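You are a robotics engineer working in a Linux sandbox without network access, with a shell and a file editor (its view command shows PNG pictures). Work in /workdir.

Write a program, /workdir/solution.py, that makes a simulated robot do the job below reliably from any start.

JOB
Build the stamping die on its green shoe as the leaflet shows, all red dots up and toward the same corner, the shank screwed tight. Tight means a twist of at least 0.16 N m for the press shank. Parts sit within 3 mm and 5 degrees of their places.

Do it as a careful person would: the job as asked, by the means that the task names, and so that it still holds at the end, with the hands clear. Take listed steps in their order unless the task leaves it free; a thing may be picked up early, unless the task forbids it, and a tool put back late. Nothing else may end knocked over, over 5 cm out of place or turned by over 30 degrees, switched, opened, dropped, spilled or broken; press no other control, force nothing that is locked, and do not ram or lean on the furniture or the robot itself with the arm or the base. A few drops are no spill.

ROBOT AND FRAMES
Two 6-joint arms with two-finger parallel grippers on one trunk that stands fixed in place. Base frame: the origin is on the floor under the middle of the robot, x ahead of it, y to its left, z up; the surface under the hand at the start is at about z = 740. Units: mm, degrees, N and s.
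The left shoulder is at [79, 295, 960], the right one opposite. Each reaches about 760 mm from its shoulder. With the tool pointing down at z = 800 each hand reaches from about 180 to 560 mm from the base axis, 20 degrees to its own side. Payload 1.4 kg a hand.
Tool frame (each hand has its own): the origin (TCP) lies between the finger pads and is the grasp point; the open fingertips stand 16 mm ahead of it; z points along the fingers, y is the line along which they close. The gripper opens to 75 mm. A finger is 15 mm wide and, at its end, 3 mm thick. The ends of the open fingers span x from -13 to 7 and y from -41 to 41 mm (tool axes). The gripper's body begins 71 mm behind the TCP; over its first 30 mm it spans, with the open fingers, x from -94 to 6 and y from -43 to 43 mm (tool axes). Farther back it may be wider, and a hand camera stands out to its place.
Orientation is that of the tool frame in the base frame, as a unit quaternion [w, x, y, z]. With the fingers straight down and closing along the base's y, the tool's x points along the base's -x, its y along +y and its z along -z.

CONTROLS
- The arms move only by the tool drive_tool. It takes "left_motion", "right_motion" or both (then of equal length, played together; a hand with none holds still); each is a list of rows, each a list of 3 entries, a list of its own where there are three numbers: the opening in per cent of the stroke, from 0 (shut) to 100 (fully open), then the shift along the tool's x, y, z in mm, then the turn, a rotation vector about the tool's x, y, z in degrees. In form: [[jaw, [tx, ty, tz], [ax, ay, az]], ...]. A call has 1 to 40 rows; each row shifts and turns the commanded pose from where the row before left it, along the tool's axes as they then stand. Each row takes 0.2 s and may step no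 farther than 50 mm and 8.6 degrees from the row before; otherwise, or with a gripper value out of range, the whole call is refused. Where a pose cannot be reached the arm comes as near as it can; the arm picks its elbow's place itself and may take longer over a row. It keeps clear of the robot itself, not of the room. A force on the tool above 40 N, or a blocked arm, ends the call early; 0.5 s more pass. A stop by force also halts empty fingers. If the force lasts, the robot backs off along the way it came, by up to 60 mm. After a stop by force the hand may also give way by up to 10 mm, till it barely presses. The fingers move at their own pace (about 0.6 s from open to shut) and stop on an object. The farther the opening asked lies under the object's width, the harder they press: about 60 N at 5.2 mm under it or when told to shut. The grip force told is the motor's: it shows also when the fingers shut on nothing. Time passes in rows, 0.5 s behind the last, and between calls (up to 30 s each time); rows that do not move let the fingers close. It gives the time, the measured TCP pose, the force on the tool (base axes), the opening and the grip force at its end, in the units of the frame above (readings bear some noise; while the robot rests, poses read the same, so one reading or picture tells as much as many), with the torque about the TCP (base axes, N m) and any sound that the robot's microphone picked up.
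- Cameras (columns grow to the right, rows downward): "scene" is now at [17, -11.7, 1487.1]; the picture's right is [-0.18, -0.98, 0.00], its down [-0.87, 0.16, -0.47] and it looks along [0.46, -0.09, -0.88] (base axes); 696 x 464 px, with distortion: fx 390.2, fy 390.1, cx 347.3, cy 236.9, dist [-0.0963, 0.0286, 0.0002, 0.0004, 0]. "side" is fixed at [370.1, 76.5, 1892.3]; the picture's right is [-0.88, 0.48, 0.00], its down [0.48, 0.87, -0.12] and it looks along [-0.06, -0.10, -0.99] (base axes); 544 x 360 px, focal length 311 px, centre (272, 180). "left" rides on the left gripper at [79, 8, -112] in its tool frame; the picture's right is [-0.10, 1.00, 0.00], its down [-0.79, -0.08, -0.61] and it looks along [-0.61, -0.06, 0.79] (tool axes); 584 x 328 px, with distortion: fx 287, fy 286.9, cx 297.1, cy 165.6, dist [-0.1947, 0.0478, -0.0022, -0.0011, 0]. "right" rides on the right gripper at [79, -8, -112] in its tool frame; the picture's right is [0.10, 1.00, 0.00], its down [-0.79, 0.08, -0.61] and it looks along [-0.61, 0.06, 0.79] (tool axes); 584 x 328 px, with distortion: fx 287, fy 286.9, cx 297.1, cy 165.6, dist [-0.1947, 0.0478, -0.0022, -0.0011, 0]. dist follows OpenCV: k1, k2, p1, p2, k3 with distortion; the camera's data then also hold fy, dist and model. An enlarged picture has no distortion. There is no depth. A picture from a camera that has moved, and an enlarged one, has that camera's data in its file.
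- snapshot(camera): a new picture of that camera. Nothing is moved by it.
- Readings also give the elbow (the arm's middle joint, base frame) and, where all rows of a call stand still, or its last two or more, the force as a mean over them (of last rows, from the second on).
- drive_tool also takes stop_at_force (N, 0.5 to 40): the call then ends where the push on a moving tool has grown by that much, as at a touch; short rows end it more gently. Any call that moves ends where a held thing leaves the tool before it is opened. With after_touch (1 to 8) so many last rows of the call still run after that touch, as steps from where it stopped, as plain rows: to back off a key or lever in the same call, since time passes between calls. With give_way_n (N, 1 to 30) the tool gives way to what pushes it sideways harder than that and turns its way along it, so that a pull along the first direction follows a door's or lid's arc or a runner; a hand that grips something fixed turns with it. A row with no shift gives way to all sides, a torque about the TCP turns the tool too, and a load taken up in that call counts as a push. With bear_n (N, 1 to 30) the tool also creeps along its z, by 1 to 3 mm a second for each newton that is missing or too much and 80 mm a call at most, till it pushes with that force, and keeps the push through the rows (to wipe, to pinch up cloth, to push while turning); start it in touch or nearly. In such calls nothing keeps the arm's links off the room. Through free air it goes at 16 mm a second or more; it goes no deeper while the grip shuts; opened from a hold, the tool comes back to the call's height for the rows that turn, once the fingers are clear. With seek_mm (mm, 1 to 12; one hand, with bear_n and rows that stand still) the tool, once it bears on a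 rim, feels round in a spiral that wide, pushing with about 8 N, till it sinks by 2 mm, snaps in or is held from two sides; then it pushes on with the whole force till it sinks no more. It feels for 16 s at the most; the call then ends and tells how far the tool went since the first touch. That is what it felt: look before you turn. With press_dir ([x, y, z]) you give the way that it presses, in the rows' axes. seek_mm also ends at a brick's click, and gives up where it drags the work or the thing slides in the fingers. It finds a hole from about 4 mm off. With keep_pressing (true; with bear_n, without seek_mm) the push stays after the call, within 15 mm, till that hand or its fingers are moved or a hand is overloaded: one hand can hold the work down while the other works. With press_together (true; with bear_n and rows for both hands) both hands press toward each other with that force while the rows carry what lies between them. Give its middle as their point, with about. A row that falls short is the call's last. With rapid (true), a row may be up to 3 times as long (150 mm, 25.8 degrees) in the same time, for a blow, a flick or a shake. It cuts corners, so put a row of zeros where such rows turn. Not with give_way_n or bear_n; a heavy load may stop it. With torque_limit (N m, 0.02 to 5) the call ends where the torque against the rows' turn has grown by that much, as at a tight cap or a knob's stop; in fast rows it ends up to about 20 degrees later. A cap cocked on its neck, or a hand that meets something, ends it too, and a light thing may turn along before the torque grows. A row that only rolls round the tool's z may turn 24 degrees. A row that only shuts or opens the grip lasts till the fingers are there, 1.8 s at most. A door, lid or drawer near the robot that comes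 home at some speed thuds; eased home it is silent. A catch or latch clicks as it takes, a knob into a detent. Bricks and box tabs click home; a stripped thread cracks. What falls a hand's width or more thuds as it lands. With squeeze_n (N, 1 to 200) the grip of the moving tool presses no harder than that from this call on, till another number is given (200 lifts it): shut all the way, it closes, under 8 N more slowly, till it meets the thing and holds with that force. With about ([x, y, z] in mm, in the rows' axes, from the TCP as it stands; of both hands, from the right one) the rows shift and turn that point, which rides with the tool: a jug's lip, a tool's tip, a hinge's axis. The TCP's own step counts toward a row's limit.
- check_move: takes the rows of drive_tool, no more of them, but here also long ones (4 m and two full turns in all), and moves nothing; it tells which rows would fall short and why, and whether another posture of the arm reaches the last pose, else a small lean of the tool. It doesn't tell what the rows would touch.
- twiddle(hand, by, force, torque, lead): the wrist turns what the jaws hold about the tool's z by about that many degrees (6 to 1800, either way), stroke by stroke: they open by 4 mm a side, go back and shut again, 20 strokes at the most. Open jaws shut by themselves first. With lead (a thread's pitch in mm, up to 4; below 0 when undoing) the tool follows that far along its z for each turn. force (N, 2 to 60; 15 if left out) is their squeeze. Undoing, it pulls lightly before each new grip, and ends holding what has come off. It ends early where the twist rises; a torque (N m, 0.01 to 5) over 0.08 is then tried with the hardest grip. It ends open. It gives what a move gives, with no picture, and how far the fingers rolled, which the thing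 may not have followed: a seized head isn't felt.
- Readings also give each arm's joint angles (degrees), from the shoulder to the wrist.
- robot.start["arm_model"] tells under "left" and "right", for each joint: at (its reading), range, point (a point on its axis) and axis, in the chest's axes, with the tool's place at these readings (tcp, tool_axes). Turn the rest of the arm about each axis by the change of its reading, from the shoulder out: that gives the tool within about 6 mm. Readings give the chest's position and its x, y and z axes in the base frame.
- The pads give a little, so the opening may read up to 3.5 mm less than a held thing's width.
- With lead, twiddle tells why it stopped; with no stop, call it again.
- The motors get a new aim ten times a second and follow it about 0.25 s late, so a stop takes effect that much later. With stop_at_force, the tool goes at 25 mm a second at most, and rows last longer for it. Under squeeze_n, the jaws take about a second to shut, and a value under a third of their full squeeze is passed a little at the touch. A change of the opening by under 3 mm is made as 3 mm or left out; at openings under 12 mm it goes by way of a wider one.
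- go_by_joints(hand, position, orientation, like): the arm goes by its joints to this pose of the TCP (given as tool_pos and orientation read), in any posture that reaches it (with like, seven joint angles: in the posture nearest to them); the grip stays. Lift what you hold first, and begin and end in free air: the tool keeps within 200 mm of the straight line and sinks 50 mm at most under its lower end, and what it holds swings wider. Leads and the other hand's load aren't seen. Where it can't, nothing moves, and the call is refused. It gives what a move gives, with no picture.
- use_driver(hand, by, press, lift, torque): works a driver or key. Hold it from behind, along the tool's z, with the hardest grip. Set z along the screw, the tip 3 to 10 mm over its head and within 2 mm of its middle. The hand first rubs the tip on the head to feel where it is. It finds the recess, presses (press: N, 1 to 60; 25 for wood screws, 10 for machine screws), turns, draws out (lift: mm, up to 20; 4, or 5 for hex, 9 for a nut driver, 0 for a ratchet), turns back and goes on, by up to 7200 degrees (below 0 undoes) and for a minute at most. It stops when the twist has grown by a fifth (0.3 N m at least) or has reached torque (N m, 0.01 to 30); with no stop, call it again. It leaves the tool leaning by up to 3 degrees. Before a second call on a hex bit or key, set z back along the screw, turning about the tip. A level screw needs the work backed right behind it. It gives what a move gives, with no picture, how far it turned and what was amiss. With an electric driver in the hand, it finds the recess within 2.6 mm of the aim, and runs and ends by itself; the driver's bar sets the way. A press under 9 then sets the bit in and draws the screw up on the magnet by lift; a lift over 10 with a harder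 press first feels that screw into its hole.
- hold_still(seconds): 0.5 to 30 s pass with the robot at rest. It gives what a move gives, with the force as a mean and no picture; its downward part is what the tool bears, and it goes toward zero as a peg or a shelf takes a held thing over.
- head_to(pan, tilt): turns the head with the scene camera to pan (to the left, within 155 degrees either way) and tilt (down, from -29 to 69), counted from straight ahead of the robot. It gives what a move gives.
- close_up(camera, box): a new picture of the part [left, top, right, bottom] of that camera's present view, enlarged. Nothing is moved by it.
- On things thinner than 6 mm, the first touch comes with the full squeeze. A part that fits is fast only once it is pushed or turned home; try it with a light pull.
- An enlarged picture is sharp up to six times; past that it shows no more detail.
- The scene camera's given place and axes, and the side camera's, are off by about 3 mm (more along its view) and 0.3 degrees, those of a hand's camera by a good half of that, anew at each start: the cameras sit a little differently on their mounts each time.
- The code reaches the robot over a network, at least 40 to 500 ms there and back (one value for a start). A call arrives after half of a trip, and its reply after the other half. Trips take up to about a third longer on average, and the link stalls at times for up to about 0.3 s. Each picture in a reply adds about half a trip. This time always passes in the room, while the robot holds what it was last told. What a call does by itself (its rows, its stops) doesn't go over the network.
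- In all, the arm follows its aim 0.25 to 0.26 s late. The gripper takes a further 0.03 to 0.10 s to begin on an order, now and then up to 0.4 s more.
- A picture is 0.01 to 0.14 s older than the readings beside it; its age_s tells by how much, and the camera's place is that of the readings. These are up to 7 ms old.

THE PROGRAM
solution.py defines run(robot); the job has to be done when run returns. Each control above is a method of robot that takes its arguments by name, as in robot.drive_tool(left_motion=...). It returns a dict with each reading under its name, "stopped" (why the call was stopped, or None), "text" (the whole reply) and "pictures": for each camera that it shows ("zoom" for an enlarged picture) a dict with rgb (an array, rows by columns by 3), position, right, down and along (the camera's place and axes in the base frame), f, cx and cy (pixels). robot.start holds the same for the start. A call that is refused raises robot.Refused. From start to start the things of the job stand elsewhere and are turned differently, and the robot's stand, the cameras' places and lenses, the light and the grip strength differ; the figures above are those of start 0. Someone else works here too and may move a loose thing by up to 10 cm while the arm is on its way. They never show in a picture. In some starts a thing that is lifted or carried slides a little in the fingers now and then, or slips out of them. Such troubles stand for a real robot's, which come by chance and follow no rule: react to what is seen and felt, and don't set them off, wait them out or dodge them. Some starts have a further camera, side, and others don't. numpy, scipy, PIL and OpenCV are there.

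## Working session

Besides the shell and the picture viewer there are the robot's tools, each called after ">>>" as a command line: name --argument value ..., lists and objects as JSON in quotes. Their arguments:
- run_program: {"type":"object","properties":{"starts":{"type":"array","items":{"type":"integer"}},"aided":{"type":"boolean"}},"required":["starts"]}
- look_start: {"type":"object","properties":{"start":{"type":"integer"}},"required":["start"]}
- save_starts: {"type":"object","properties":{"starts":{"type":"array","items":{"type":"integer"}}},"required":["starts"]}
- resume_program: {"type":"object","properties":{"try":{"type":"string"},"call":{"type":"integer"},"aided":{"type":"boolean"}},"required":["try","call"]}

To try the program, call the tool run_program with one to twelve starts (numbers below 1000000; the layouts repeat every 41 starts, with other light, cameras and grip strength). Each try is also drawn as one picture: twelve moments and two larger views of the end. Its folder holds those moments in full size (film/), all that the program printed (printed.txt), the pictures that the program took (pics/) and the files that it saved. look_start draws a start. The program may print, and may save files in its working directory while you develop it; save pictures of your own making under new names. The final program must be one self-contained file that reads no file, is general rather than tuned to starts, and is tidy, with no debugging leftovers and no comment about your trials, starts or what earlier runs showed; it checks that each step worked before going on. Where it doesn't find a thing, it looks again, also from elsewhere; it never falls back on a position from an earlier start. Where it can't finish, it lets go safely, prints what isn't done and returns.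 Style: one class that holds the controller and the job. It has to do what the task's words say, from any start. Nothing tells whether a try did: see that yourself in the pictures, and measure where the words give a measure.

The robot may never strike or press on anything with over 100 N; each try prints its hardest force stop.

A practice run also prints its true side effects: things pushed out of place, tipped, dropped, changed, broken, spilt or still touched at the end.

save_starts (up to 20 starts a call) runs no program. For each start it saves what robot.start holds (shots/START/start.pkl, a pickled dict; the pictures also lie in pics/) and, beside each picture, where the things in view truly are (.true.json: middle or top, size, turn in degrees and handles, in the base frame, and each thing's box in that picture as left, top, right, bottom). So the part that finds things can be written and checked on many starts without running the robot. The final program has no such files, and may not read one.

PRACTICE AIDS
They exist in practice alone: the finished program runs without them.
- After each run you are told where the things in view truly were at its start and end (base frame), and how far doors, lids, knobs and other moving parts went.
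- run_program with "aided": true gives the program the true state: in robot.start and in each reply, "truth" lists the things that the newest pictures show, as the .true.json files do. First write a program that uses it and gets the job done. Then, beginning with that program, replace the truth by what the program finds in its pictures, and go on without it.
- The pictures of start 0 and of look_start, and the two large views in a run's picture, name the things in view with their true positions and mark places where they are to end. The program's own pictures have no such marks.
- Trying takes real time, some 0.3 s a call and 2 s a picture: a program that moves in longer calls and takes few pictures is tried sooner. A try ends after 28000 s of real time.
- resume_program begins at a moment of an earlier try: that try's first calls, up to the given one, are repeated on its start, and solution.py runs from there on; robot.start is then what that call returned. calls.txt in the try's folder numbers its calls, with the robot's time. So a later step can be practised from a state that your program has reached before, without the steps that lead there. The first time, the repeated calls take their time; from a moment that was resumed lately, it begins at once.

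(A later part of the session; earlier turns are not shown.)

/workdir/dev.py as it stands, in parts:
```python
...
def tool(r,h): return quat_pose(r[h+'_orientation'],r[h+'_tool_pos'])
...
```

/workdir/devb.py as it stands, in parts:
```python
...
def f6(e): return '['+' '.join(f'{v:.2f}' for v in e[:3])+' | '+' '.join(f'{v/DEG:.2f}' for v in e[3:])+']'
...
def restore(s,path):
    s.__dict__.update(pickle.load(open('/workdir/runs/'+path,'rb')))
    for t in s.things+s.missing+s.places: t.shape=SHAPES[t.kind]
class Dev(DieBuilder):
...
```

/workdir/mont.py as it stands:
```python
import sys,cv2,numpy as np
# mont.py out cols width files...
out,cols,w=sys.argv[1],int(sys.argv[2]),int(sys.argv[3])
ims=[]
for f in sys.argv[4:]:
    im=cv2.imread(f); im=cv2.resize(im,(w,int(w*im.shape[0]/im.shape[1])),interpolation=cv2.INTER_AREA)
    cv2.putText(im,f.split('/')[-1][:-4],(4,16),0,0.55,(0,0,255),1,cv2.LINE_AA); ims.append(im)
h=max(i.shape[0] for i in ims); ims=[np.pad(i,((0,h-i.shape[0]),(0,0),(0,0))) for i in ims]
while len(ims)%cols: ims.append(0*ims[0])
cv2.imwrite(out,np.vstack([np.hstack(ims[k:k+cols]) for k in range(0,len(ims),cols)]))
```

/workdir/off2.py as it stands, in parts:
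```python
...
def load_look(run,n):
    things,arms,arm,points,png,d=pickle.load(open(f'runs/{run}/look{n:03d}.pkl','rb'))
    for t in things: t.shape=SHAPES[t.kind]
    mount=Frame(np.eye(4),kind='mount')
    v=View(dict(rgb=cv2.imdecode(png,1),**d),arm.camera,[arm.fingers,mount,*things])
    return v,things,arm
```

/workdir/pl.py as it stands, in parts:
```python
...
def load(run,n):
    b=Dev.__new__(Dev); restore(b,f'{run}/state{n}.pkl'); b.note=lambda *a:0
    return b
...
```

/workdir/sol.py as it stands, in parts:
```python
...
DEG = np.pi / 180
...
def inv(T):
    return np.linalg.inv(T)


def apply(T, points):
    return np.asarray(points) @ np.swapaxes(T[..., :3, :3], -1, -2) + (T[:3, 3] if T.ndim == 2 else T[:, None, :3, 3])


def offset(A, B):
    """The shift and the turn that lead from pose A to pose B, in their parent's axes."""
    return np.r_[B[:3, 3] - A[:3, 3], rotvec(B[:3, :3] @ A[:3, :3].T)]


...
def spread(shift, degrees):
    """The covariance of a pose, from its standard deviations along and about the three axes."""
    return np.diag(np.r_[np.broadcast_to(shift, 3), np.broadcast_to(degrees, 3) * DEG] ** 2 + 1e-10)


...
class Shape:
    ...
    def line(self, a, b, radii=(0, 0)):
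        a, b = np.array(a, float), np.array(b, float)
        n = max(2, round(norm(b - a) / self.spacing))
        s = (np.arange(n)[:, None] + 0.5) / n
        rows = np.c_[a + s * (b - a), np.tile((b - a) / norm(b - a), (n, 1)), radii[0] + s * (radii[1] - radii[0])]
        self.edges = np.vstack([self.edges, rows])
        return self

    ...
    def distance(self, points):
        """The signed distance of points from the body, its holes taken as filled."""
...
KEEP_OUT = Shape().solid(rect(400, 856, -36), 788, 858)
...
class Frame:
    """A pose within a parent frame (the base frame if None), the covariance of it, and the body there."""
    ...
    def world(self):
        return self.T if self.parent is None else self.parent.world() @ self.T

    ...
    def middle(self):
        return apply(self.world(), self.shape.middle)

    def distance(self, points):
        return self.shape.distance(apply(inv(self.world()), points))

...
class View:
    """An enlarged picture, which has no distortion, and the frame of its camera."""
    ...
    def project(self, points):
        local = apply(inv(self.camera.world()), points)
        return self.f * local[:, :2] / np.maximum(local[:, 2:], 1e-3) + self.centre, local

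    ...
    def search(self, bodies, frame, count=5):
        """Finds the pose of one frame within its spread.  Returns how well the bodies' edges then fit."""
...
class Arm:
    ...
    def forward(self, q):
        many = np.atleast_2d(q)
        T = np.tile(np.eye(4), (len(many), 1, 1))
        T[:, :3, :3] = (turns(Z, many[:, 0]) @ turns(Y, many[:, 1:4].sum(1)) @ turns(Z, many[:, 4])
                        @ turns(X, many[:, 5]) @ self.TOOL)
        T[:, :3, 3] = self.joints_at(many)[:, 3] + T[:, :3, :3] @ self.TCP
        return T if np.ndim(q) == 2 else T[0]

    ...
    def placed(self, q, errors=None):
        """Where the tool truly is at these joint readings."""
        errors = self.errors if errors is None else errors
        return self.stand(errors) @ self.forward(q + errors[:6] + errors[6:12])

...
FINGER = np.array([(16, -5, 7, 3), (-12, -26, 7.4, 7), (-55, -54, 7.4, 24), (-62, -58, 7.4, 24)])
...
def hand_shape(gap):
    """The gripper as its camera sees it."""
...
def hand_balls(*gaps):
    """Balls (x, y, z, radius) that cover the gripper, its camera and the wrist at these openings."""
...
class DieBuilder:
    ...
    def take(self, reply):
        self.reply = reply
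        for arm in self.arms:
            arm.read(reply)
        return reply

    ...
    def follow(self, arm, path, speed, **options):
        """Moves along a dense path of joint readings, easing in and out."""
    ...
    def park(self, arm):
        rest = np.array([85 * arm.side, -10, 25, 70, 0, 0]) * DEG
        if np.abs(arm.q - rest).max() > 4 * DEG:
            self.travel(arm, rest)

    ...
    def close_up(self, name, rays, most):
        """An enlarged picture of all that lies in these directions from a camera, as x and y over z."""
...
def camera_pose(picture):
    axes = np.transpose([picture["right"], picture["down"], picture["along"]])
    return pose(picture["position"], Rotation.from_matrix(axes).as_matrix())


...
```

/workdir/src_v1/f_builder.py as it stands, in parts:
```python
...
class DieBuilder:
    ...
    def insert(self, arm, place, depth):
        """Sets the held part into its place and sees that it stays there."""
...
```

View /workdir/v/a.png

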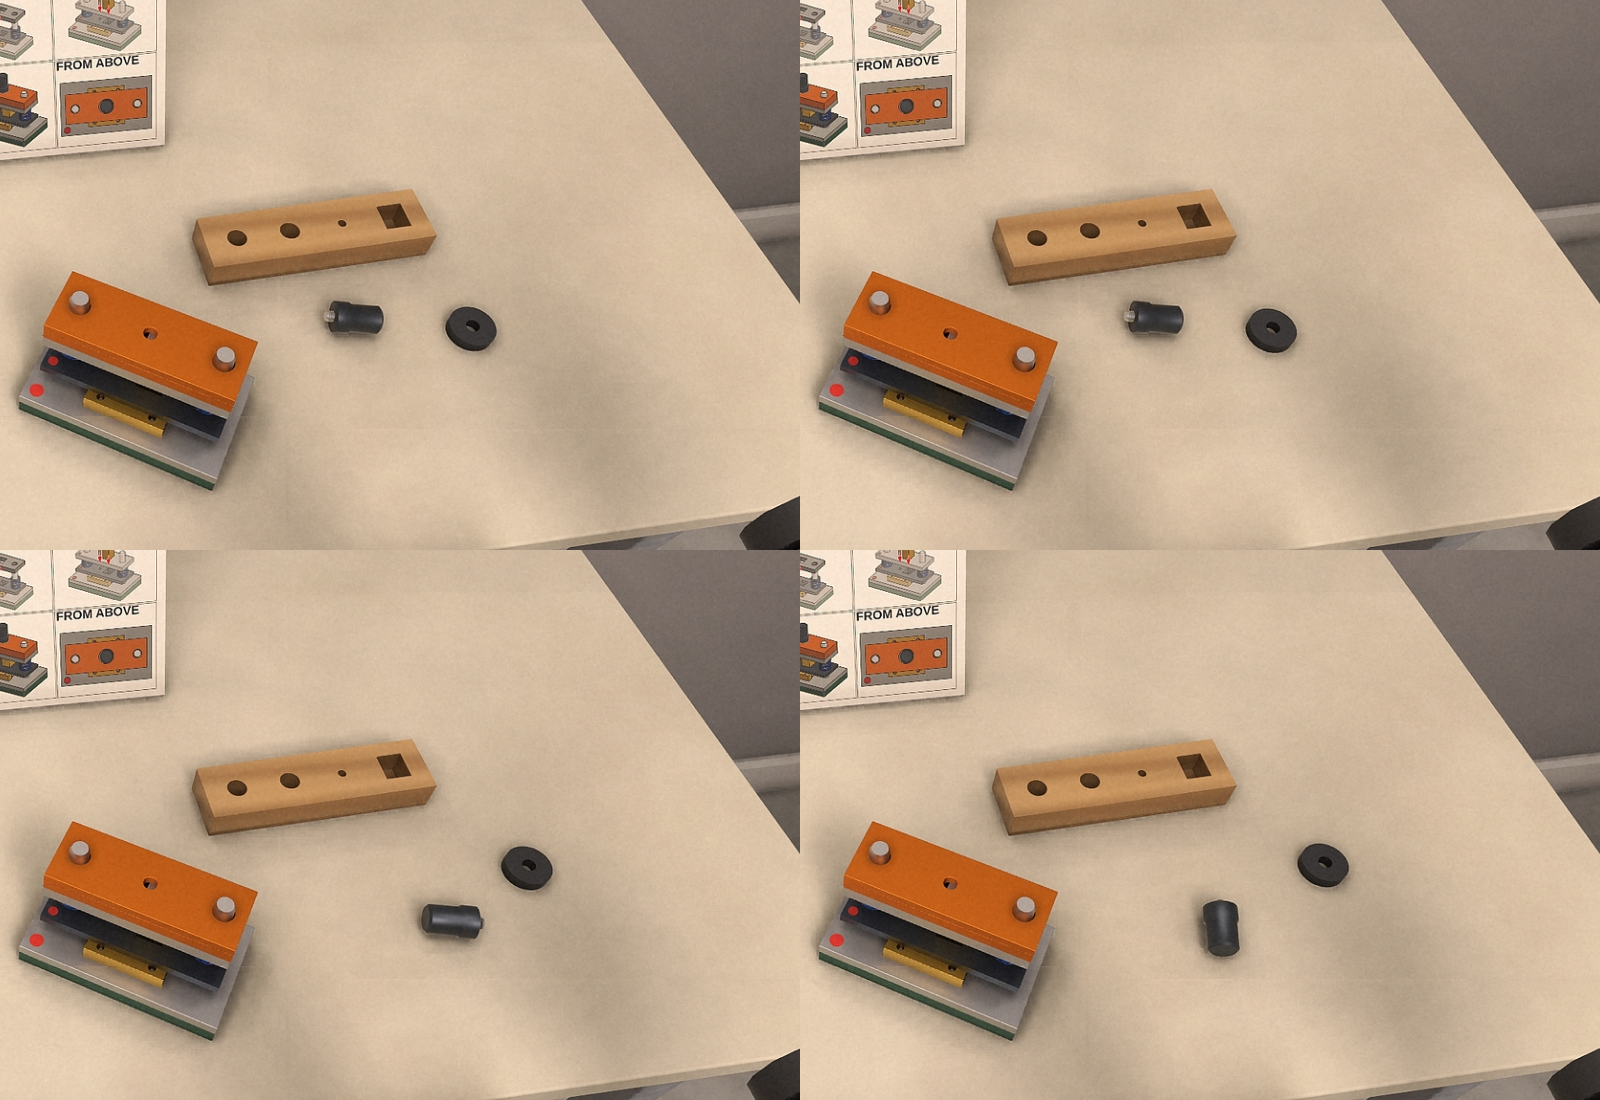

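```bash
cd /workdir && grep -h -B1 "can't get there\|stopped on the way\|met something" runs/031_start*/log.txt | grep -v "^--" | cut -c1-620
```

```text
 201.5    . l 3 miss [2.04 -0.41 11.05 | -0.04 0.41 0.09] F [0.4, -0.6, -0.2] Tz 0.00 gap 68.00 0.10  left hand out of reach, approached as far as the arm can: row 2 (row 2: the arm would meet the robot's body; short by 5.0 mm and 0.0 degrees)
 201.5 SETBACK the arm can't get there
 219.9    . l 5 miss [4.04 1.52 14.12 | 0.02 -0.25 0.06] F [-0.1, 0.3, 1.2] Tz 0.00 gap 68.00 0.10  left hand out of reach, approached as far as the arm can: row 3 (row 3: the arm would meet the robot's body; short by 6.0 mm and 0.0 degrees)
 219.9 SETBACK the arm can't get there
 183.7    . r 5 miss [31.85 3.38 16.49 | 0.28 -7.73 -0.97] F [-2.3, 1.0, 8.6] Tz 0.07 gap 75.00 0.00 stopped in row 5 (right hand): the force on the tool changed by as much as was asked; the commanded pose now lies on the row's line, as far along as the tool got
 183.7 SETBACK the fingers met something at the guide
 209.8    . r 5 miss [30.66 2.10 17.76 | 0.59 -7.37 -0.71] F [-3.1, 0.2, 9.8] Tz 0.00 gap 75.00 0.00 stopped in row 5 (right hand): the force on the tool changed by as much as was asked; the commanded pose now lies on the row's line, as far along as the tool got
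 209.8 SETBACK the fingers met something at the guide
 808.4    . r 5 miss [-0.48 -0.01 18.43 | 0.21 0.16 -0.11] F [0.2, 0.7, -0.1] Tz -0.01 gap 67.80 0.00  right hand out of reach, approached as far as the arm can: row 2 (row 2: the arm would meet the robot's body; short by 4.0 mm and 0.0 degrees)
 808.4 SETBACK the arm can't get there
 195.5    . r 4 miss [-0.77 -0.31 14.42 | -0.36 -0.22 -0.08] F [-0.3, 0.6, -0.1] Tz -0.01 gap 75.00 0.10  right hand out of reach, approached as far as the arm can: row 2 (row 2: the arm would meet the robot's body; short by 5.0 mm and 0.0 degrees)
 195.5 SETBACK the arm can't get there
1861.3    . r 36 miss [2.74 -0.62 33.33 | -0.00 -0.35 -0.15] F [2.4, 0.2, 1.7] Tz -0.15 gap 74.90 0.10 stopped in row 36 (right hand): the force on the tool passed its limit at 40 N (the readings are from after the stop); the commanded pose is now the measured one
1861.3 SETBACK stopped on the way
1919.4    . r 17 miss [2.47 -2.16 19.32 | 0.19 -0.13 0.01] F [0.5, 0.3, 0.6] Tz 0.02 gap 75.00 0.00  right hand out of reach, approached as far as the arm can: row 16 (row 16: the arm would meet the robot's body; short by 12.0 mm and 0.0 degrees)
1919.4 SETBACK the arm can't get there
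1959.2    . r 6 miss [-1.75 -0.31 17.09 | 0.04 0.40 0.28] F [3.6, -3.2, 4.1] Tz -0.35 gap 36.80 0.00 stopped in row 5 (right hand): the force on the tool changed by as much as was asked; the commanded pose now lies on the row's line, as far along as the tool got
1959.2 SETBACK the fingers met something at the shank
```

```bash
cd /workdir && cat pl.py off2.py | head -60; cat > ko.py <<'E'
from devb import *
def st(run,n):
    s=Dev.__new__(Dev); restore(s,f'{run}/state{n}.pkl'); return s
for run,n,h in [('031_start43',156,1),('031_start43',169,1),('031_start54',466,0),('031_start55',119,0),('031_start55',971,0),('031_start55',1006,0),('031_start55',1028,0),('031_start54',114,0),('031_start54',133,0)]:
    s=st(run,n); a=s.arms[h]
    balls=hand_balls(round(a.gap))
    print(run,n,'q',a.q/DEG)
    for name,T in (('read',a.forward(a.q)),('true',a.placed(a.q))):
        P=apply(T,balls[:,:3]); d=KEEP_OUT.distance(P)-balls[:,3]; k=d.argmin()
        print('  ',name,T[:3,3],'z',T[:3,2],'x',T[:3,0],'free %.1f'%d[k],balls[k],P[k])
    P=apply(a.placed(a.q),balls[:,:3])
    print('   things',sorted([(round(float((t.distance(P)-balls[:,3]).min()),1),t.kind,balls[(t.distance(P)-balls[:,3]).argmin()].round().tolist()) for t in s.things])[:2])
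E
OMP_NUM_THREADS=1 python3 ko.py
```

```text
import sys,time
from devb import *
def load(run,n):
    b=Dev.__new__(Dev); restore(b,f'{run}/state{n}.pkl'); b.note=lambda *a:0
    return b
def diag(b,place):
    goal=place.world()
    for part in [p for p in b.find(place.kind) if not p.built_in]:
        print(part.kind,part.middle(),'z axis',part.world()[:3,2],'x',part.world()[:3,0])
        for arm in b.arms:
            a=b.grip_costs(arm,part,part.world(),50,5,False)[0]; c=b.grip_costs(arm,part,part.world(),50,5)[0]
            print(' ',arm.name,'grips',len(a),'reach',np.isfinite(a).sum(),round(a.min(),1),'clear',np.isfinite(c).sum(),round(c.min(),1), 'errs',(arm.errors[:6]/DEG).round(1),arm.errors[12:15].round())
        a=b.grip_costs(b.right,part,goal,place.depth+15,3,False)[0]; c=b.grip_costs(b.right,part,goal,place.depth+15,3)[0]
        print('  goal reach',np.isfinite(a).sum(),round(a.min(),1),'clear',np.isfinite(c).sum(),round(c.min(),1))
        t=time.time(); sp=b.free_spots(part); print('  spots',len(sp),time.time()-t)
if __name__=='__main__':
    for run,n in [('026_start54',239),('026_start42',373),('026_start43',145),('026_start45',321),('026_start45',425),('026_start52',392),('026_start53',475),('026_start55',173),('026_start57',411)]:
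        b=load(run,n); place=[p for p in b.places if not p.taken][0]
        if place.kind=='shank': place=b.stand
        print('==',run,n,place.kind); diag(b,place)
from devb import *
import glob,re
def load_look(run,n):
    things,arms,arm,points,png,d=pickle.load(open(f'runs/{run}/look{n:03d}.pkl','rb'))
    for t in things: t.shape=SHAPES[t.kind]
    mount=Frame(np.eye(4),kind='mount')
    v=View(dict(rgb=cv2.imdecode(png,1),**d),arm.camera,[arm.fingers,mount,*things])
    return v,things,arm
031_start43 156 q [-54.15  21.56  42.11  25.34   2.45  29.3 ]
   read [226.7 117.9 772.6] z [ 0.04  0.01 -1.  ] x [-0.11  0.99  0.01] free 0.1 [  7.4  -56.81 -52.     3.  ] [167.15 118.19 821.99]
   true [224.61 119.74 770.1 ] z [-0.01 -0.   -1.  ] x [-0.08  1.   -0.  ] free 0.8 [  7.4  -56.81 -52.     3.  ] [167.75 122.85 822.48]
   things [(7.5, 'stripper', [-5.0, -34.0, 16.0, 0.0]), (74.7, 'punch plate', [7.0, 40.0, -2.0, 2.0])]
031_start43 169 q [-59.65  37.31  20.84  51.25  12.82  22.11]
   read [229.3 115.6 787.7] z [ 0.03  0.39 -0.92] x [-0.11  0.92  0.39] free 3.6 [  7.4  -56.81 -52.     3.  ] [170.59  96.83 834.47]
   true [227.85 117.62 785.13] z [-0.03  0.38 -0.92] x [-0.07  0.92  0.38] free 5.0 [  7.4  -56.81 -52.     3.  ] [171.98 100.2  835.74]
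   things [(20.1, 'stripper', [-5.0, -34.0, 16.0, 0.0]), (72.8, 'punch plate', [-5.0, 37.0, 16.0, 0.0])]
031_start54 466 q [ 63.4   37.91   5.72  42.86   7.78 -87.31]
   read [264.3  60.6 798.3] z [-0.09  0.12 -0.99] x [ 0.87 -0.48 -0.14] free 15.1 [-90.   38.  -67.    4.5] [173.95  62.78 874.88]
   true [274.69  49.52 793.2 ] z [-0.12  0.06 -0.99] x [ 0.88 -0.46 -0.13] free 21.4 [-90.   38.  -67.    4.5] [185.99  53.32 871.63]
   things [(25.1, 'punch plate', [7.0, 34.0, 16.0, 0.0]), (116.2, 'pillar', [86.0, 0.0, -121.0, 20.0])]
031_start55 119 q [ 59.69  29.6   21.69  30.83  10.08 -53.93]
   read [245.7   6.5 790.7] z [-0.08  0.2  -0.98] x [ 0.4  -0.89 -0.22] free 7.1 [-52.05  60.31 -52.     3.  ] [174.08  17.3  852.38]
   true [257.85 -10.67 791.16] z [-0.05  0.11 -0.99] x [ 0.42 -0.9  -0.12] free 17.0 [-52.05  60.31 -52.     3.  ] [184.03   4.78 849.14]
   things [(20.7, 'guide', [7.0, -38.0, 16.0, 0.0]), (31.2, 'stripper', [7.0, 40.0, 16.0, 0.0])]
031_start55 971 q [-28.01  36.43  14.98  68.54  -9.38 -43.78]
   read [ 238.3 -459.5  832.2] z [-0.51  0.09 -0.85] x [-0.82 -0.34  0.46] free 50.4 [ 7.  40.5 16.   0. ] [ 214.37 -422.46  831.59]
   true [ 240.57 -460.15  841.61] z [-0.58  0.05 -0.81] x [-0.77 -0.38  0.52] free 50.7 [ 7.  40.5 16.   0. ] [ 214.67 -424.46  842.61]
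   things [(14.5, 'top plate', [-90.0, 38.0, -67.0, 4.0]), (25.1, 'pillar', [-52.0, 60.0, -52.0, 3.0])]
031_start55 1006 q [-54.87   0.04  54.02  31.03   7.72 105.23]
   read [ 252.9 -462.3  829.6] z [ 0.16  0.01 -0.99] x [0.93 0.35 0.15] free 14.0 [-52.05 -60.31 -52.     3.  ] [ 175.82 -424.08  870.2 ]
   true [ 251.2  -451.29  822.22] z [ 0.08  0.03 -1.  ] x [0.93 0.36 0.09] free 14.4 [-52.05 -60.31 -52.     3.  ] [ 176.9  -415.61  869.73]
   things [(26.5, 'top plate', [7.0, -51.0, -28.0, 3.0]), (31.2, 'punch plate', [7.0, -47.0, -18.0, 3.0])]
031_start55 1028 q [-23.99  46.36  15.22  59.79  -9.62 -43.27]
   read [ 248.2 -446.6  773.1] z [-0.54  0.06 -0.84] x [-0.79 -0.39  0.48] free 66.6 [ 7.  21.5 16.   0. ] [ 227.63 -428.66  768.41]
   true [ 253.27 -448.18  781.  ] z [-0.59  0.02 -0.81] x [-0.73 -0.42  0.53] free 68.4 [ 7.  21.5 16.   0. ] [ 231.5  -431.43  777.41]
   things [(-0.9, 'punch plate', [-51.0, 38.0, -67.0, 4.0]), (2.1, 'top plate', [-57.0, 31.0, -84.0, 12.0])]
031_start54 114 q [  9.82  22.52  38.81   7.56 -11.99  44.04]
   read [ 405.2 -245.1  779.6] z [ 0.38 -0.14 -0.91] x [-0.73  0.56 -0.39] free 112.5 [  86.    0. -121.   20.] [ 296.51 -179.06  856.16]
   true [ 412.01 -248.21  777.91] z [ 0.34 -0.14 -0.93] x [-0.76  0.54 -0.36] free 121.4 [  86.    0. -121.   20.] [ 305.41 -184.32  859.1 ]
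   things [(4.9, 'block', [-7.0, 41.0, 13.0, 0.0]), (8.5, 'pillar', [-64.0, 38.0, -67.0, 4.0])]
031_start54 133 q [  9.49  22.2   38.89   8.08 -11.49  43.42]
   read [ 403.3 -246.3  780.5] z [ 0.38 -0.14 -0.92] x [-0.73  0.56 -0.39] free 110.7 [  86.    0. -121.   20.] [ 294.73 -181.27  858.1 ]
   true [ 411.07 -249.69  779.  ] z [ 0.34 -0.14 -0.93] x [-0.76  0.54 -0.36] free 120.6 [  86.    0. -121.   20.] [ 304.59 -186.75  861.07]
   things [(6.7, 'block', [-7.0, 41.0, 13.0, 0.0]), (9.3, 'pillar', [-64.0, 38.0, -67.0, 4.0])]
```

```bash
cd /workdir && python3 lg.py runs/031_start54 153 186 150; python3 lg.py runs/031_start54 288 313 150; R=runs/031_start54; python3 mont.py v/a.png 3 520 $R/look034.jpg $R/look035.jpg $R/look037.jpg $R/look038.jpg $R/look060.jpg $R/look061.jpg
```

```text
 153.7 . r 6 miss [0.0 -0.5 -0.7 | 0.1 -0.1 0.0] F [1.6, 1.3, 0.1] Tz 0.0 gap 75.00 0.10 
 153.7 look 33 guide [0.7 0.87 0.99] f 508 rel [0.17 -0.89 -1.43 | 0.06 -0.18 0.12] 
 153.7 error [0.5 0.2 -0.6 | 1.2 2.4 0.2]
 153.7 MARK guide 93
 153.7 plan guide 0.60 None None
 158.1 . r 13 miss [0.3 0.8 2.0 | -0.4 0.1 -0.1] F [0.7, 0.2, 0.5] Tz 0.0 gap 75.00 0.10 
 158.1 look 34 guide [0.12 0.12 0. ] f 661 rel [0.42 -0.53 0.16 | -0.12 -0.09 -0.01] FAILED
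 158.1 SETBACK the guide isn't where it was
 158.1 MARK recover 95
 163.5 . r 19 miss [1.1 -1.3 0.1 | 0.1 -0.1 0.1] F [0.1, 0.0, -0.8] Tz -0.0 gap 75.00 0.00 
 163.5 seek guide 0.92 [ 384.48 -251.9 747. ]
 163.5 MARK guide 105
 163.5 plan guide 1.03 None None
 174.2 . r 18 miss [-0.2 0.5 0.1 | 0.1 0.2 0.1] F [1.4, 0.7, -0.6] Tz 0.0 gap 75.00 0.00 
 174.2 look 35 guide [0.81 0.81 1. ] f 685 rel [0.53 3.11 0.02 | 0.84 0.07 0.52] 
 176.5 . r 4 miss [12.8 1.9 3.1 | 0.5 -2.9 -0.3] F [-0.4, 0.5, 7.1] Tz 0.1 gap 75.00 0.00 
 176.5 look 36 guide [0.78 0.78 1. ] f 722 rel [1.61 -0.54 0.80 | -0.05 -0.26 0.28] 
 178.8 . r 4 miss [10.9 1.6 2.6 | 0.4 -3.1 -0.2] F [1.0, 0.9, 8.6] Tz 0.0 gap 75.00 0.30 
 178.8 look 37 guide [0.77 0.77 1. ] f 753 rel [0.08 -1.66 0.76 | -0.22 -0.08 -0.25] 
 181.1 . r 4 miss [11.9 -0.5 2.6 | 0.1 -3.1 -0.9] F [0.1, -0.4, 15.7] Tz 0.0 gap 75.00 0.00 
 181.1 look 38 guide [0.77 0.77 1. ] f 754 rel [1.38 -0.77 0.69 | -0.19 -0.12 0.07] 
 183.7 . r 5 miss [31.9 3.4 16.5 | 0.3 -7.7 -1.0] F [-2.3, 1.0, 8.6] Tz 0.1 gap 75.00 0.00 stopped in row 5 (right hand): the force on the tool change
 183.7 SETBACK the fingers met something at the guide
 183.7 MARK recover 114

 288.0 . r 6 miss [0.0 0.5 -2.0 | -0.1 0.2 -0.0] F [0.1, -0.4, -1.1] Tz -0.0 gap 75.00 0.00 
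 288.0 look 59 guide [0.69 0.88 0.71] f 539 rel [-0.17 0.02 -1.29 | 0.18 0.03 0.12] 
 288.0 error [-0.1 -0.5 -1.0 | -0.7 -0.4 -0.3]
 288.0 MARK pillar 185
 288.0 plan pillar 0.27 None None
 294.6 . r 20 miss [0.1 0.8 1.3 | 0.1 0.1 -0.1] F [-3.4, -1.0, -0.4] Tz -0.0 gap 75.00 0.00 
 294.6 look 60 pillar [0.64 0.39 0.17] f 371 rel [-0.34 -0.31 -0.04 | -0.09 0.14 -0.00] FAILED
 294.6 look 61 block [0.63 0.63 0.75] f 560 rel [-3.91 -2.46 -1.34 | -0.13 0.39 0.83] 
 294.6 SETBACK the pillar isn't where it was
 294.6 MARK recover 188
 301.9 . r 25 miss [-1.2 -2.5 -0.6 | -0.3 -0.2 0.3] F [-0.2, -0.9, 0.8] Tz -0.0 gap 75.00 0.00 
 312.0 . r 16 miss [1.9 2.0 0.6 | 0.4 -0.4 -0.4] F [-0.6, 0.0, -0.8] Tz -0.0 gap 75.00 0.10 
 312.0 look 62 pillar [0.65 0.72 0.5 ] f 385 rel [-0.87 -1.58 0.32 | -0.46 -0.13 0.88] 
 312.0 error [-0.9 -1.3 -1.1 | 0.4 6.0 0.0]
 312.0 MARK pillar 200
 312.0 plan pillar 0.27 None None
```

View /workdir/v/a.png

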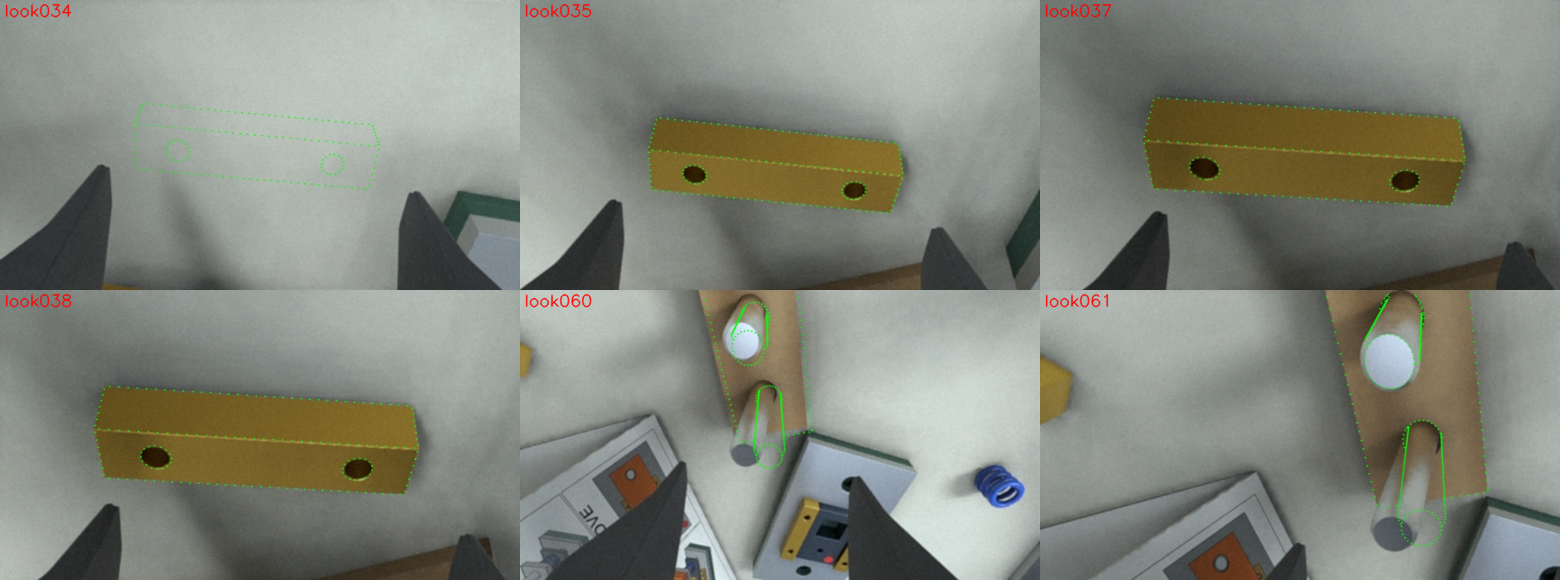

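```bash
cd /workdir && cat > ko2.py <<'E'
from off2 import *
run='031_start54'
for n in (35,36,37,38):
    v,things,a=load_look(run,n)
    balls=hand_balls(75)
    for name,T in (('now',a.placed(a.q)),('aim',a.placed(a.aim))):
        P=apply(T,balls[:,:3])
        print(n,name,T[:3,3],sorted([(round(float((t.distance(P)-balls[:,3]).min()),1),t.kind,balls[(t.distance(P)-balls[:,3]).argmin()].round().tolist()) for t in things])[:2], [apply(inv(T),apply(t.world(),Z*112)) for t in things if t.kind=='pillar'])
    print(a.q/DEG,a.aim/DEG)
print(a.limits/DEG,[apply(t.world(),Z*112) for t in things if t.kind=='pillar'], [t.middle() for t in things if t.kind in ('shoe','guide')])
E
OMP_NUM_THREADS=1 python3 ko2.py
```

```text
35 now [ 381.6  -249.62  792.46] [(19.1, 'pillar', [-90.0, 38.0, -67.0, 4.0]), (21.4, 'guide', [7.0, -38.0, 16.0, 0.0])] [array([-92.2 ,  50.25, -43.  ]), array([-114.47,    5.63,  -36.9 ])]
35 aim [ 381.81 -250.07  792.34] [(19.4, 'pillar', [-90.0, 38.0, -67.0, 4.0]), (21.3, 'guide', [7.0, -38.0, 16.0, 0.0])] [array([-91.86,  50.74, -42.89]), array([-114.22,    6.18,  -36.69])]
[ 9.81 19.61 36.71 20.17 -9.9  42.73] [  9.8   19.53  36.88  19.93 -10.05  42.82]
36 now [ 395.2  -249.69  780.6 ] [(7.8, 'guide', [7.0, -40.0, 16.0, 0.0]), (9.3, 'pillar', [-77.0, 38.0, -67.0, 4.0])] [array([-85.64,  46.74, -51.96]), array([-108.7 ,    2.49,  -46.15])]
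36 aim [ 382.44 -251.59  777.43] [(6.8, 'guide', [7.0, -38.0, 16.0, 0.0]), (7.0, 'pillar', [-90.0, 38.0, -67.0, 4.0])] [array([-94.41,  52.33, -57.09]), array([-117.07,    7.94,  -50.69])]
[  9.56  21.62  37.83  13.37 -10.65  43.3 ] [  9.62  21.9   38.06  15.75 -10.62  43.06]
37 now [ 392.59 -250.59  779.8 ] [(7.1, 'guide', [7.0, -40.0, 16.0, 0.0]), (10.6, 'pillar', [-77.0, 38.0, -67.0, 4.0])] [array([-87.62,  48.88, -51.95]), array([-110.69,    4.65,  -45.94])]
37 aim [ 381.67 -252.18  777.12] [(6.8, 'guide', [7.0, 38.0, 16.0, 0.0]), (7.4, 'pillar', [-90.0, 38.0, -67.0, 4.0])] [array([-94.59,  53.38, -57.52]), array([-117.39,    9.08,  -51.  ])]
[  9.61  21.32  38.71  12.86 -11.04  43.42] [  9.57  21.92  38.25  15.78 -10.82  43.25]
38 now [ 392.86 -252.15  779.49] [(7.0, 'guide', [7.0, -40.0, 16.0, 0.0]), (10.2, 'pillar', [-77.0, 38.0, -67.0, 4.0])] [array([-86.35,  50.4 , -52.74]), array([-109.78,    6.41,  -46.37])]
38 aim [ 380.93 -251.65  776.83] [(6.5, 'guide', [7.0, 38.0, 16.0, 0.0]), (7.2, 'pillar', [-90.0, 38.0, -67.0, 4.0])] [array([-95.6 ,  53.06, -57.72]), array([-118.27,    8.69,  -51.27])]
[  9.52  21.5   38.64  13.04 -11.33  43.79] [  9.7   21.97  38.38  15.8  -10.7   43.15]
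[[-148.  173.]
 [ -88.  118.]
 [ -88.   85.]
 [ -88.   88.]
 [ -88.   88.]
 [-118.  118.]] [array([ 474.51, -249.3 ,  857.61]), array([ 469.97, -299.33,  857.4 ])] [array([ 456.69, -103.  ,  756.16]), array([432.91, -87.44, 769.96]), array([ 383.22, -253.01,  746.9 ])]
```

```bash
cd /workdir && ls runs/02[7-9]*/ runs/030*/ runs/02[7-9]*/pics runs/030*/pics 2>/dev/null | head -60; ls v | head -50
```

```text
runs/027_start7/:
calls.txt
film
film.png
log.txt
pics
printed.txt
solution.py

runs/027_start7/pics:
000_left.json
000_left.png
000_right.json
000_right.png
000_scene.json
000_scene.png
000_side.json
000_side.png

runs/028_start7/:
calls.txt
film
film.png
log.txt
pics
printed.txt
probe.pkl
solution.py

runs/028_start7/pics:
000_left.json
000_left.png
000_right.json
000_right.png
000_scene.json
000_scene.png
000_side.json
000_side.png

runs/029_start7/:
calls.txt
film
film.png
log.txt
pics
printed.txt
probe.pkl
solution.py

runs/029_start7/pics:
000_left.json
000_left.png
000_right.json
000_right.png
000_scene.json
000_scene.png
000_side.json
000_side.png

runs/030_start7/:
1.txt
2.txt
a.png
b.png
k_137.png
k_175.png
k_213.png
k_262.png
k_289.png
k_346.png
k_47.png
k_54.png
k_85.png
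m.jpg
m0.png
m1.png
s_137.jpg
s_175.jpg
s_213.jpg
s_262.jpg
s_289.jpg
s_346.jpg
s_47.jpg
s_54.jpg
s_85.jpg
```

```bash
cd /workdir && cat > solution.py <<'E'
import sys
sys.path.insert(0,'/workdir')
from devb import *
def run(robot):
    b=Dev(robot); a=b.right
    b.park(b.left)
    b.take(robot.head_to(pan=-5,tilt=35))
    out=[]
    for jaw,yaw,roll in [(75,75,-115),(75,75,-55),(75,75,0),(75,75,55),(75,75,115),(30,75,115),(30,75,-55)]:
        a.jaw=float(jaw)
        q=np.array([15,10,0,0,yaw,roll])*DEG
        b.follow(a,np.linspace(a.q,q,60),200)
        p=apply(a.tool.T,np.array([-30,0,-50.]))
        cam=b.close_up('scene',np.array([[-1,-1],[1,1.]]),6)
        l=apply(inv(camera_pose(cam)),p)
        pic=b.close_up('scene',l[:2]/l[2]+np.outer((-1,1),(0.3,0.2)),6)
        out.append((a.tool.T,a.gap,{k:pic[k] for k in ('rgb','f','cx','cy','position','right','down','along')}))
    pickle.dump(out,open('probe.pkl','wb'))
E
```

```text
(no output)
```

>>> run_program --starts '[7]'

```text
start 7: the program ran to its end; ended at 36 s after 23 calls; force stops 0; side effects: none; picture: runs/032_start7/film.png
truly, at the start (base frame, mm): die shoe middle [353.0, -205.0, 756.0], turned -87.0 degrees; die insert middle [246.0, -172.0, 750.0], turned 166.0 degrees; guide pillar middle [495.0, -390.0, 802.0], turned -92.0 degrees; strip guide middle [450.0, -130.0, 747.0], turned -64.0 degrees; die spring middle [340.0, -643.0, 756.0], turned -123.0 degrees; guide pillar middle [494.0, -440.0, 802.0], turned -92.0 degrees; strip guide middle [218.0, -76.0, 747.0], turned -177.0 degrees; die spring middle [380.0, -329.0, 756.0], turned -9.0 degrees; stripper plate middle [247.0, 102.0, 744.0], turned 101.0 degrees; punch plate middle [361.0, 111.0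, 746.0], turned -89.0 degrees; round punch middle [492.0, -490.0, 775.0], turned -92.0 degrees; square punch middle [502.0, -239.0, 769.0], turned -53.0 degrees; top plate middle [472.0, 17.0, 749.0], turned -105.0 degrees; press shank middle [317.0, -352.0, 753.0], turned -84.0 degrees; tool block middle [493.0, -465.0, 755.0], turned -92.0 degrees; shank rest middle [330.0, -540.0, 745.0], turned -90.0 degrees
truly, at the end (base frame, mm): die shoe middle [353.0, -205.0, 756.0], turned -87.0 degrees; die insert middle [246.0, -172.0, 750.0], turned 166.0 degrees; guide pillar middle [495.0, -390.0, 802.0], turned -92.0 degrees; strip guide middle [450.0, -130.0, 747.0], turned -64.0 degrees; die spring middle [340.0, -643.0, 756.0], turned -123.0 degrees; guide pillar middle [494.0, -440.0, 802.0], turned -92.0 degrees; strip guide middle [218.0, -76.0, 747.0], turned -177.0 degrees; die spring middle [380.0, -329.0, 756.0], turned -9.0 degrees; stripper plate middle [247.0, 102.0, 744.0], turned 101.0 degrees; punch plate middle [361.0, 111.0, 746.0], turned -89.0 degrees; round punch middle [492.0, -490.0, 775.0], turned -92.0 degrees; square punch middle [502.0, -239.0, 769.0], turned -53.0 degrees; top plate middle [472.0, 17.0, 749.0], turned -105.0 degrees; press shank middle [317.0, -352.0, 753.0], turned -84.0 degrees; leaflet middle [700.0, -156.0, 873.0], turned -86.0 degrees
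```

```bash
cd /workdir && cat > hp.py <<'E'
from devb import *
D=pickle.load(open('runs/032_start7/probe.pkl','rb'))
ims=[cv2.resize(p['rgb'][...,::-1],None,fx=0.76,fy=0.76,interpolation=cv2.INTER_AREA) for T,g,p in D]
ims=[np.clip(255*(i/255.)**0.55,0,255).astype(np.uint8) for i in ims]
ims+=[0*ims[0]]*2
cv2.imwrite('v/a.png',np.vstack([np.hstack(ims[k:k+3]) for k in (0,3,6)])); print(ims[0].shape,D[0][2]['f'])
E
python3 hp.py
```

```text
(350, 529, 3) 1143.1
```

View /workdir/v/a.png

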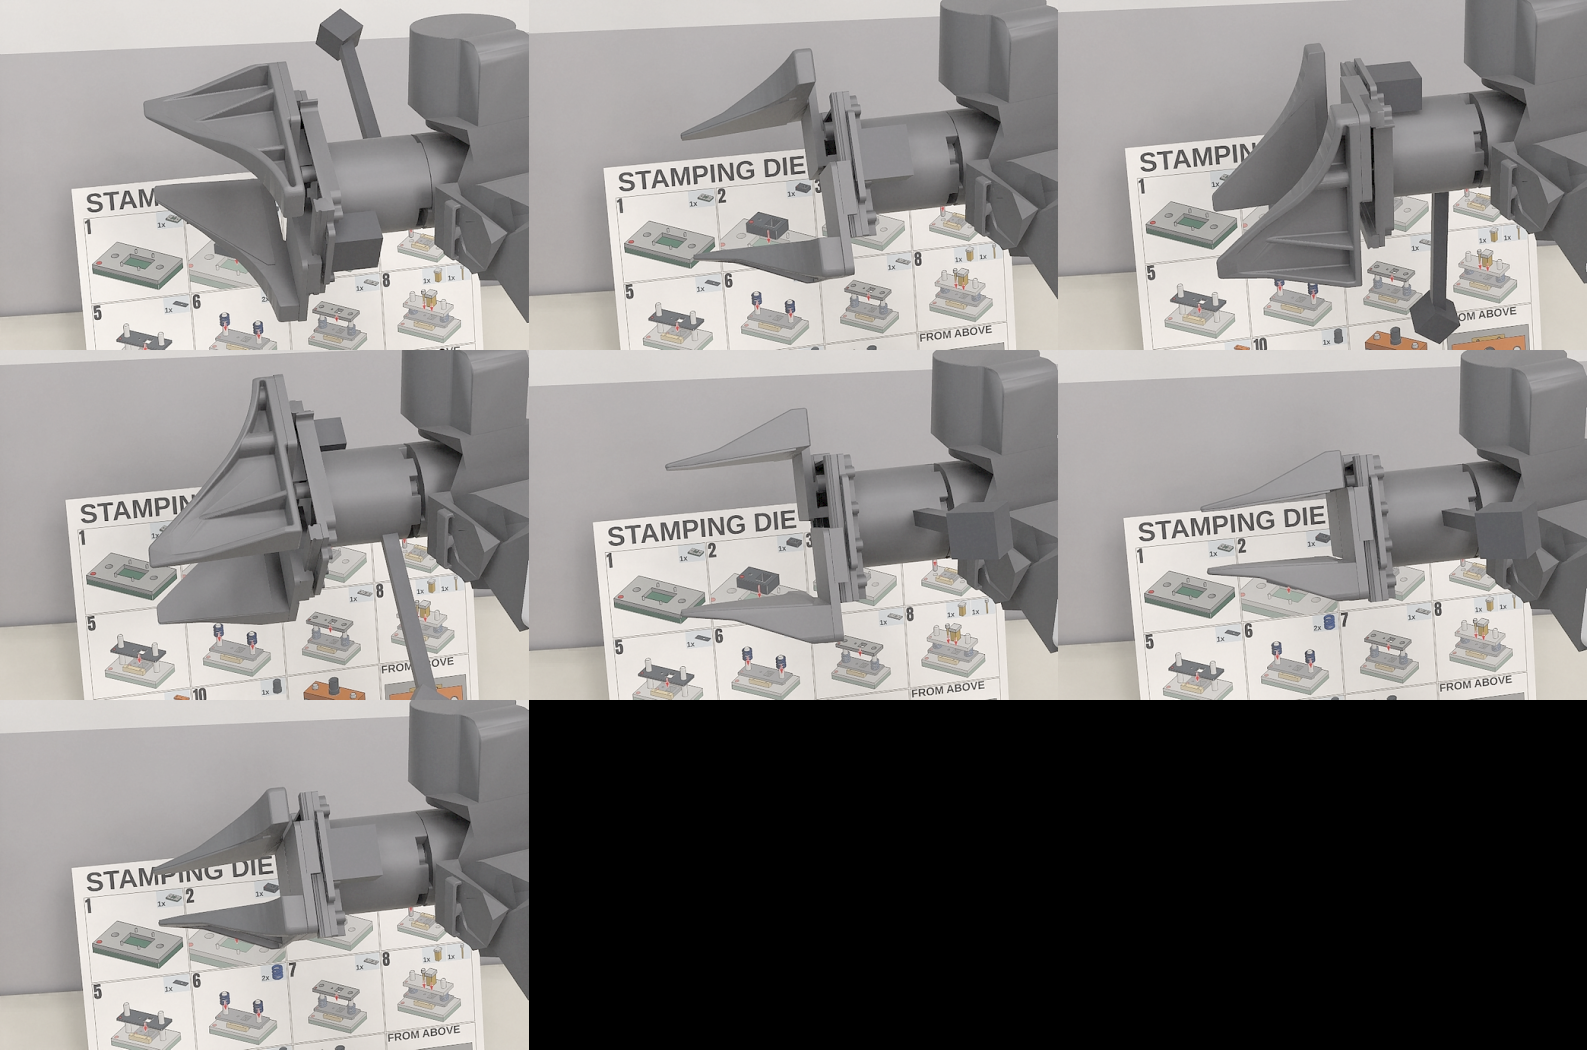

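```bash
cd /workdir && cat > hp.py <<'E'
from devb import *
D=pickle.load(open('runs/032_start7/probe.pkl','rb'))
out=[]
for k,side in ((2,0),(3,0),(0,0)):
    T,g,p=D[k]
    tool=Frame(T,cov=spread(8,2.5)); f=Frame(np.eye(4),tool); f.shape=hand_shape(g); f.shape.solids=[]
    for s in (-1,1):
        f.shape.line((7.4,s*(g/2),12),(7.4,s*g/2,-50))
    v=View(p,Frame(camera_pose(p)),[])
    print(v.search([f],tool,8),f6(offset(T,tool.T)))
    eye=apply(inv(tool.T),v.camera.T[:3,3]); side=-np.sign(eye[1]); print(eye)
    # rectify on the far finger's inner plane
    xs=np.arange(20,-115,-0.25); zs=np.arange(25,-95,-0.25)
    P=np.stack(np.meshgrid(xs,[side*g/2],zs,indexing='ij'),-1).reshape(-1,3)
    uv=v.project(apply(tool.T,P))[0].reshape(len(xs),len(zs),2).astype(np.float32)
    im=cv2.remap(p['rgb'][...,::-1],uv,None,cv2.INTER_CUBIC); im=np.clip(255*(im/255.)**0.55,0,255).astype(np.uint8)
    for x in range(0,-111,-20): cv2.line(im,(0,int((20-x)*4)),(im.shape[1],int((20-x)*4)),(255,0,0),1); cv2.putText(im,str(x),(2,int((20-x)*4)),0,0.4,(255,0,0))
    for z in range(20,-91,-20): cv2.line(im,(int((25-z)*4),0),(int((25-z)*4),im.shape[0]),(0,0,255),1); cv2.putText(im,str(z),(int((25-z)*4),12),0,0.4,(0,0,255))
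    for z,l,m,t in FINGER: cv2.circle(im,(int((25-z)*4),int((20-l)*4)),3,(0,255,0),-1)
    out.append(im)
cv2.imwrite('v/a.png',np.hstack(out))
E
python3 hp.py
```

```text
0.5304393335431414 [-5.46 9.20 5.49 | 0.30 3.34 1.26]
[-250.07  450.6    14.18]
0.6815398355986173 [-5.65 2.59 7.22 | -1.13 2.14 0.39]
[194.43 432.08   8.94]
0.5667185923618671 [3.13 0.49 -4.51 | 1.33 1.10 5.34]
[-350.1  -399.46   58.69]
```

View /workdir/v/a.png

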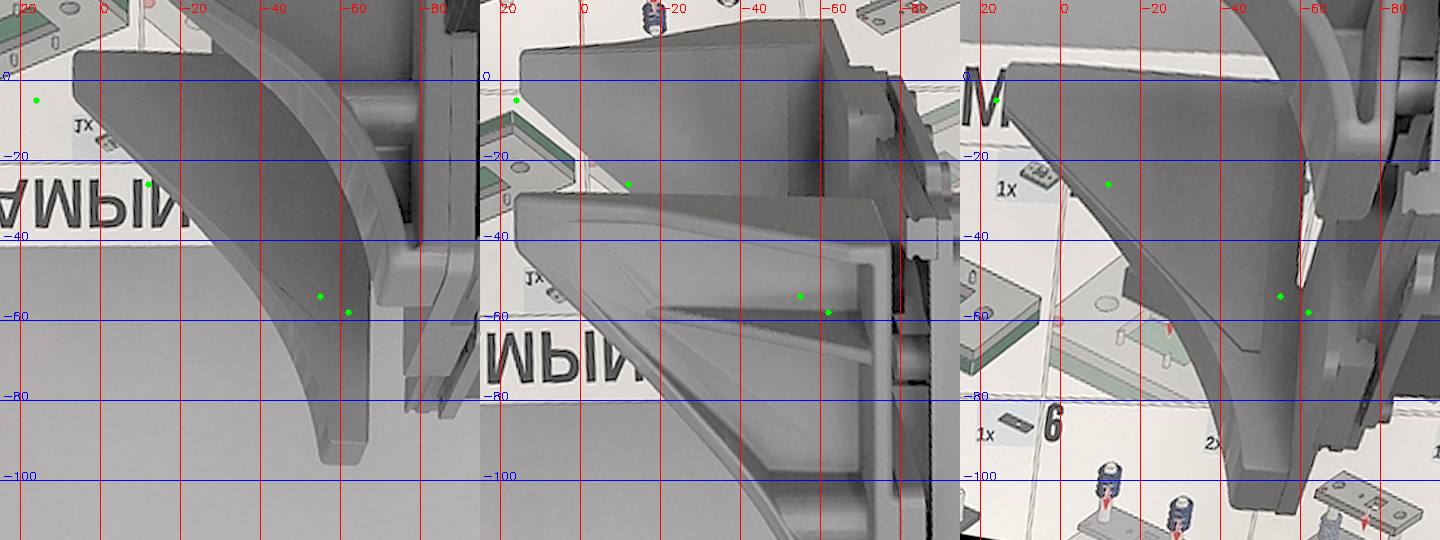

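```bash
cd /workdir && cat > mo.py <<'E'
from off2 import *
ims=[]
for run,n in [('031_start55',83),('031_start55',84),('031_start55',85),('031_start55',28),('031_start54',8),('031_start54',117)]:
    v,things,a=load_look(run,n)
    im=np.clip(255*(v.rgb[...,::-1]/255.)**0.6,0,255).astype(np.uint8).copy()
    print(run,n,v.camera.world()[:3,3])
    for (x,z),c in {(165,895):(0,0,255),(164,858):(0,255,0),(164,788):(255,0,0),(150,850):(255,0,255),(150,800):(0,255,255)}.items():
        P=np.c_[np.full(400,x),np.linspace(-420,420,400),np.full(400,z)]
        uv,l=v.project(P)
        for p in uv[(l[:,2]>10)&(np.abs(uv).max(1)<2000)]: cv2.circle(im,tuple(p.round().astype(int)),1,c,-1)
    ims.append(cv2.resize(im,(520,292),interpolation=cv2.INTER_AREA))
cv2.imwrite('v/a.png',np.vstack([np.hstack(ims[:3]),np.hstack(ims[3:])]))
E
python3 mo.py
```

```text
031_start55 83 [ 138.42 -385.04  998.77]
031_start55 84 [ 139.99 -384.73  923.98]
031_start55 85 [ 199.27 -274.94 1034.15]
031_start55 28 [150.42 -37.89 912.39]
031_start54 8 [ 144.71 -200.26  908.89]
031_start54 117 [ 161.75 -259.47  904.25]
```

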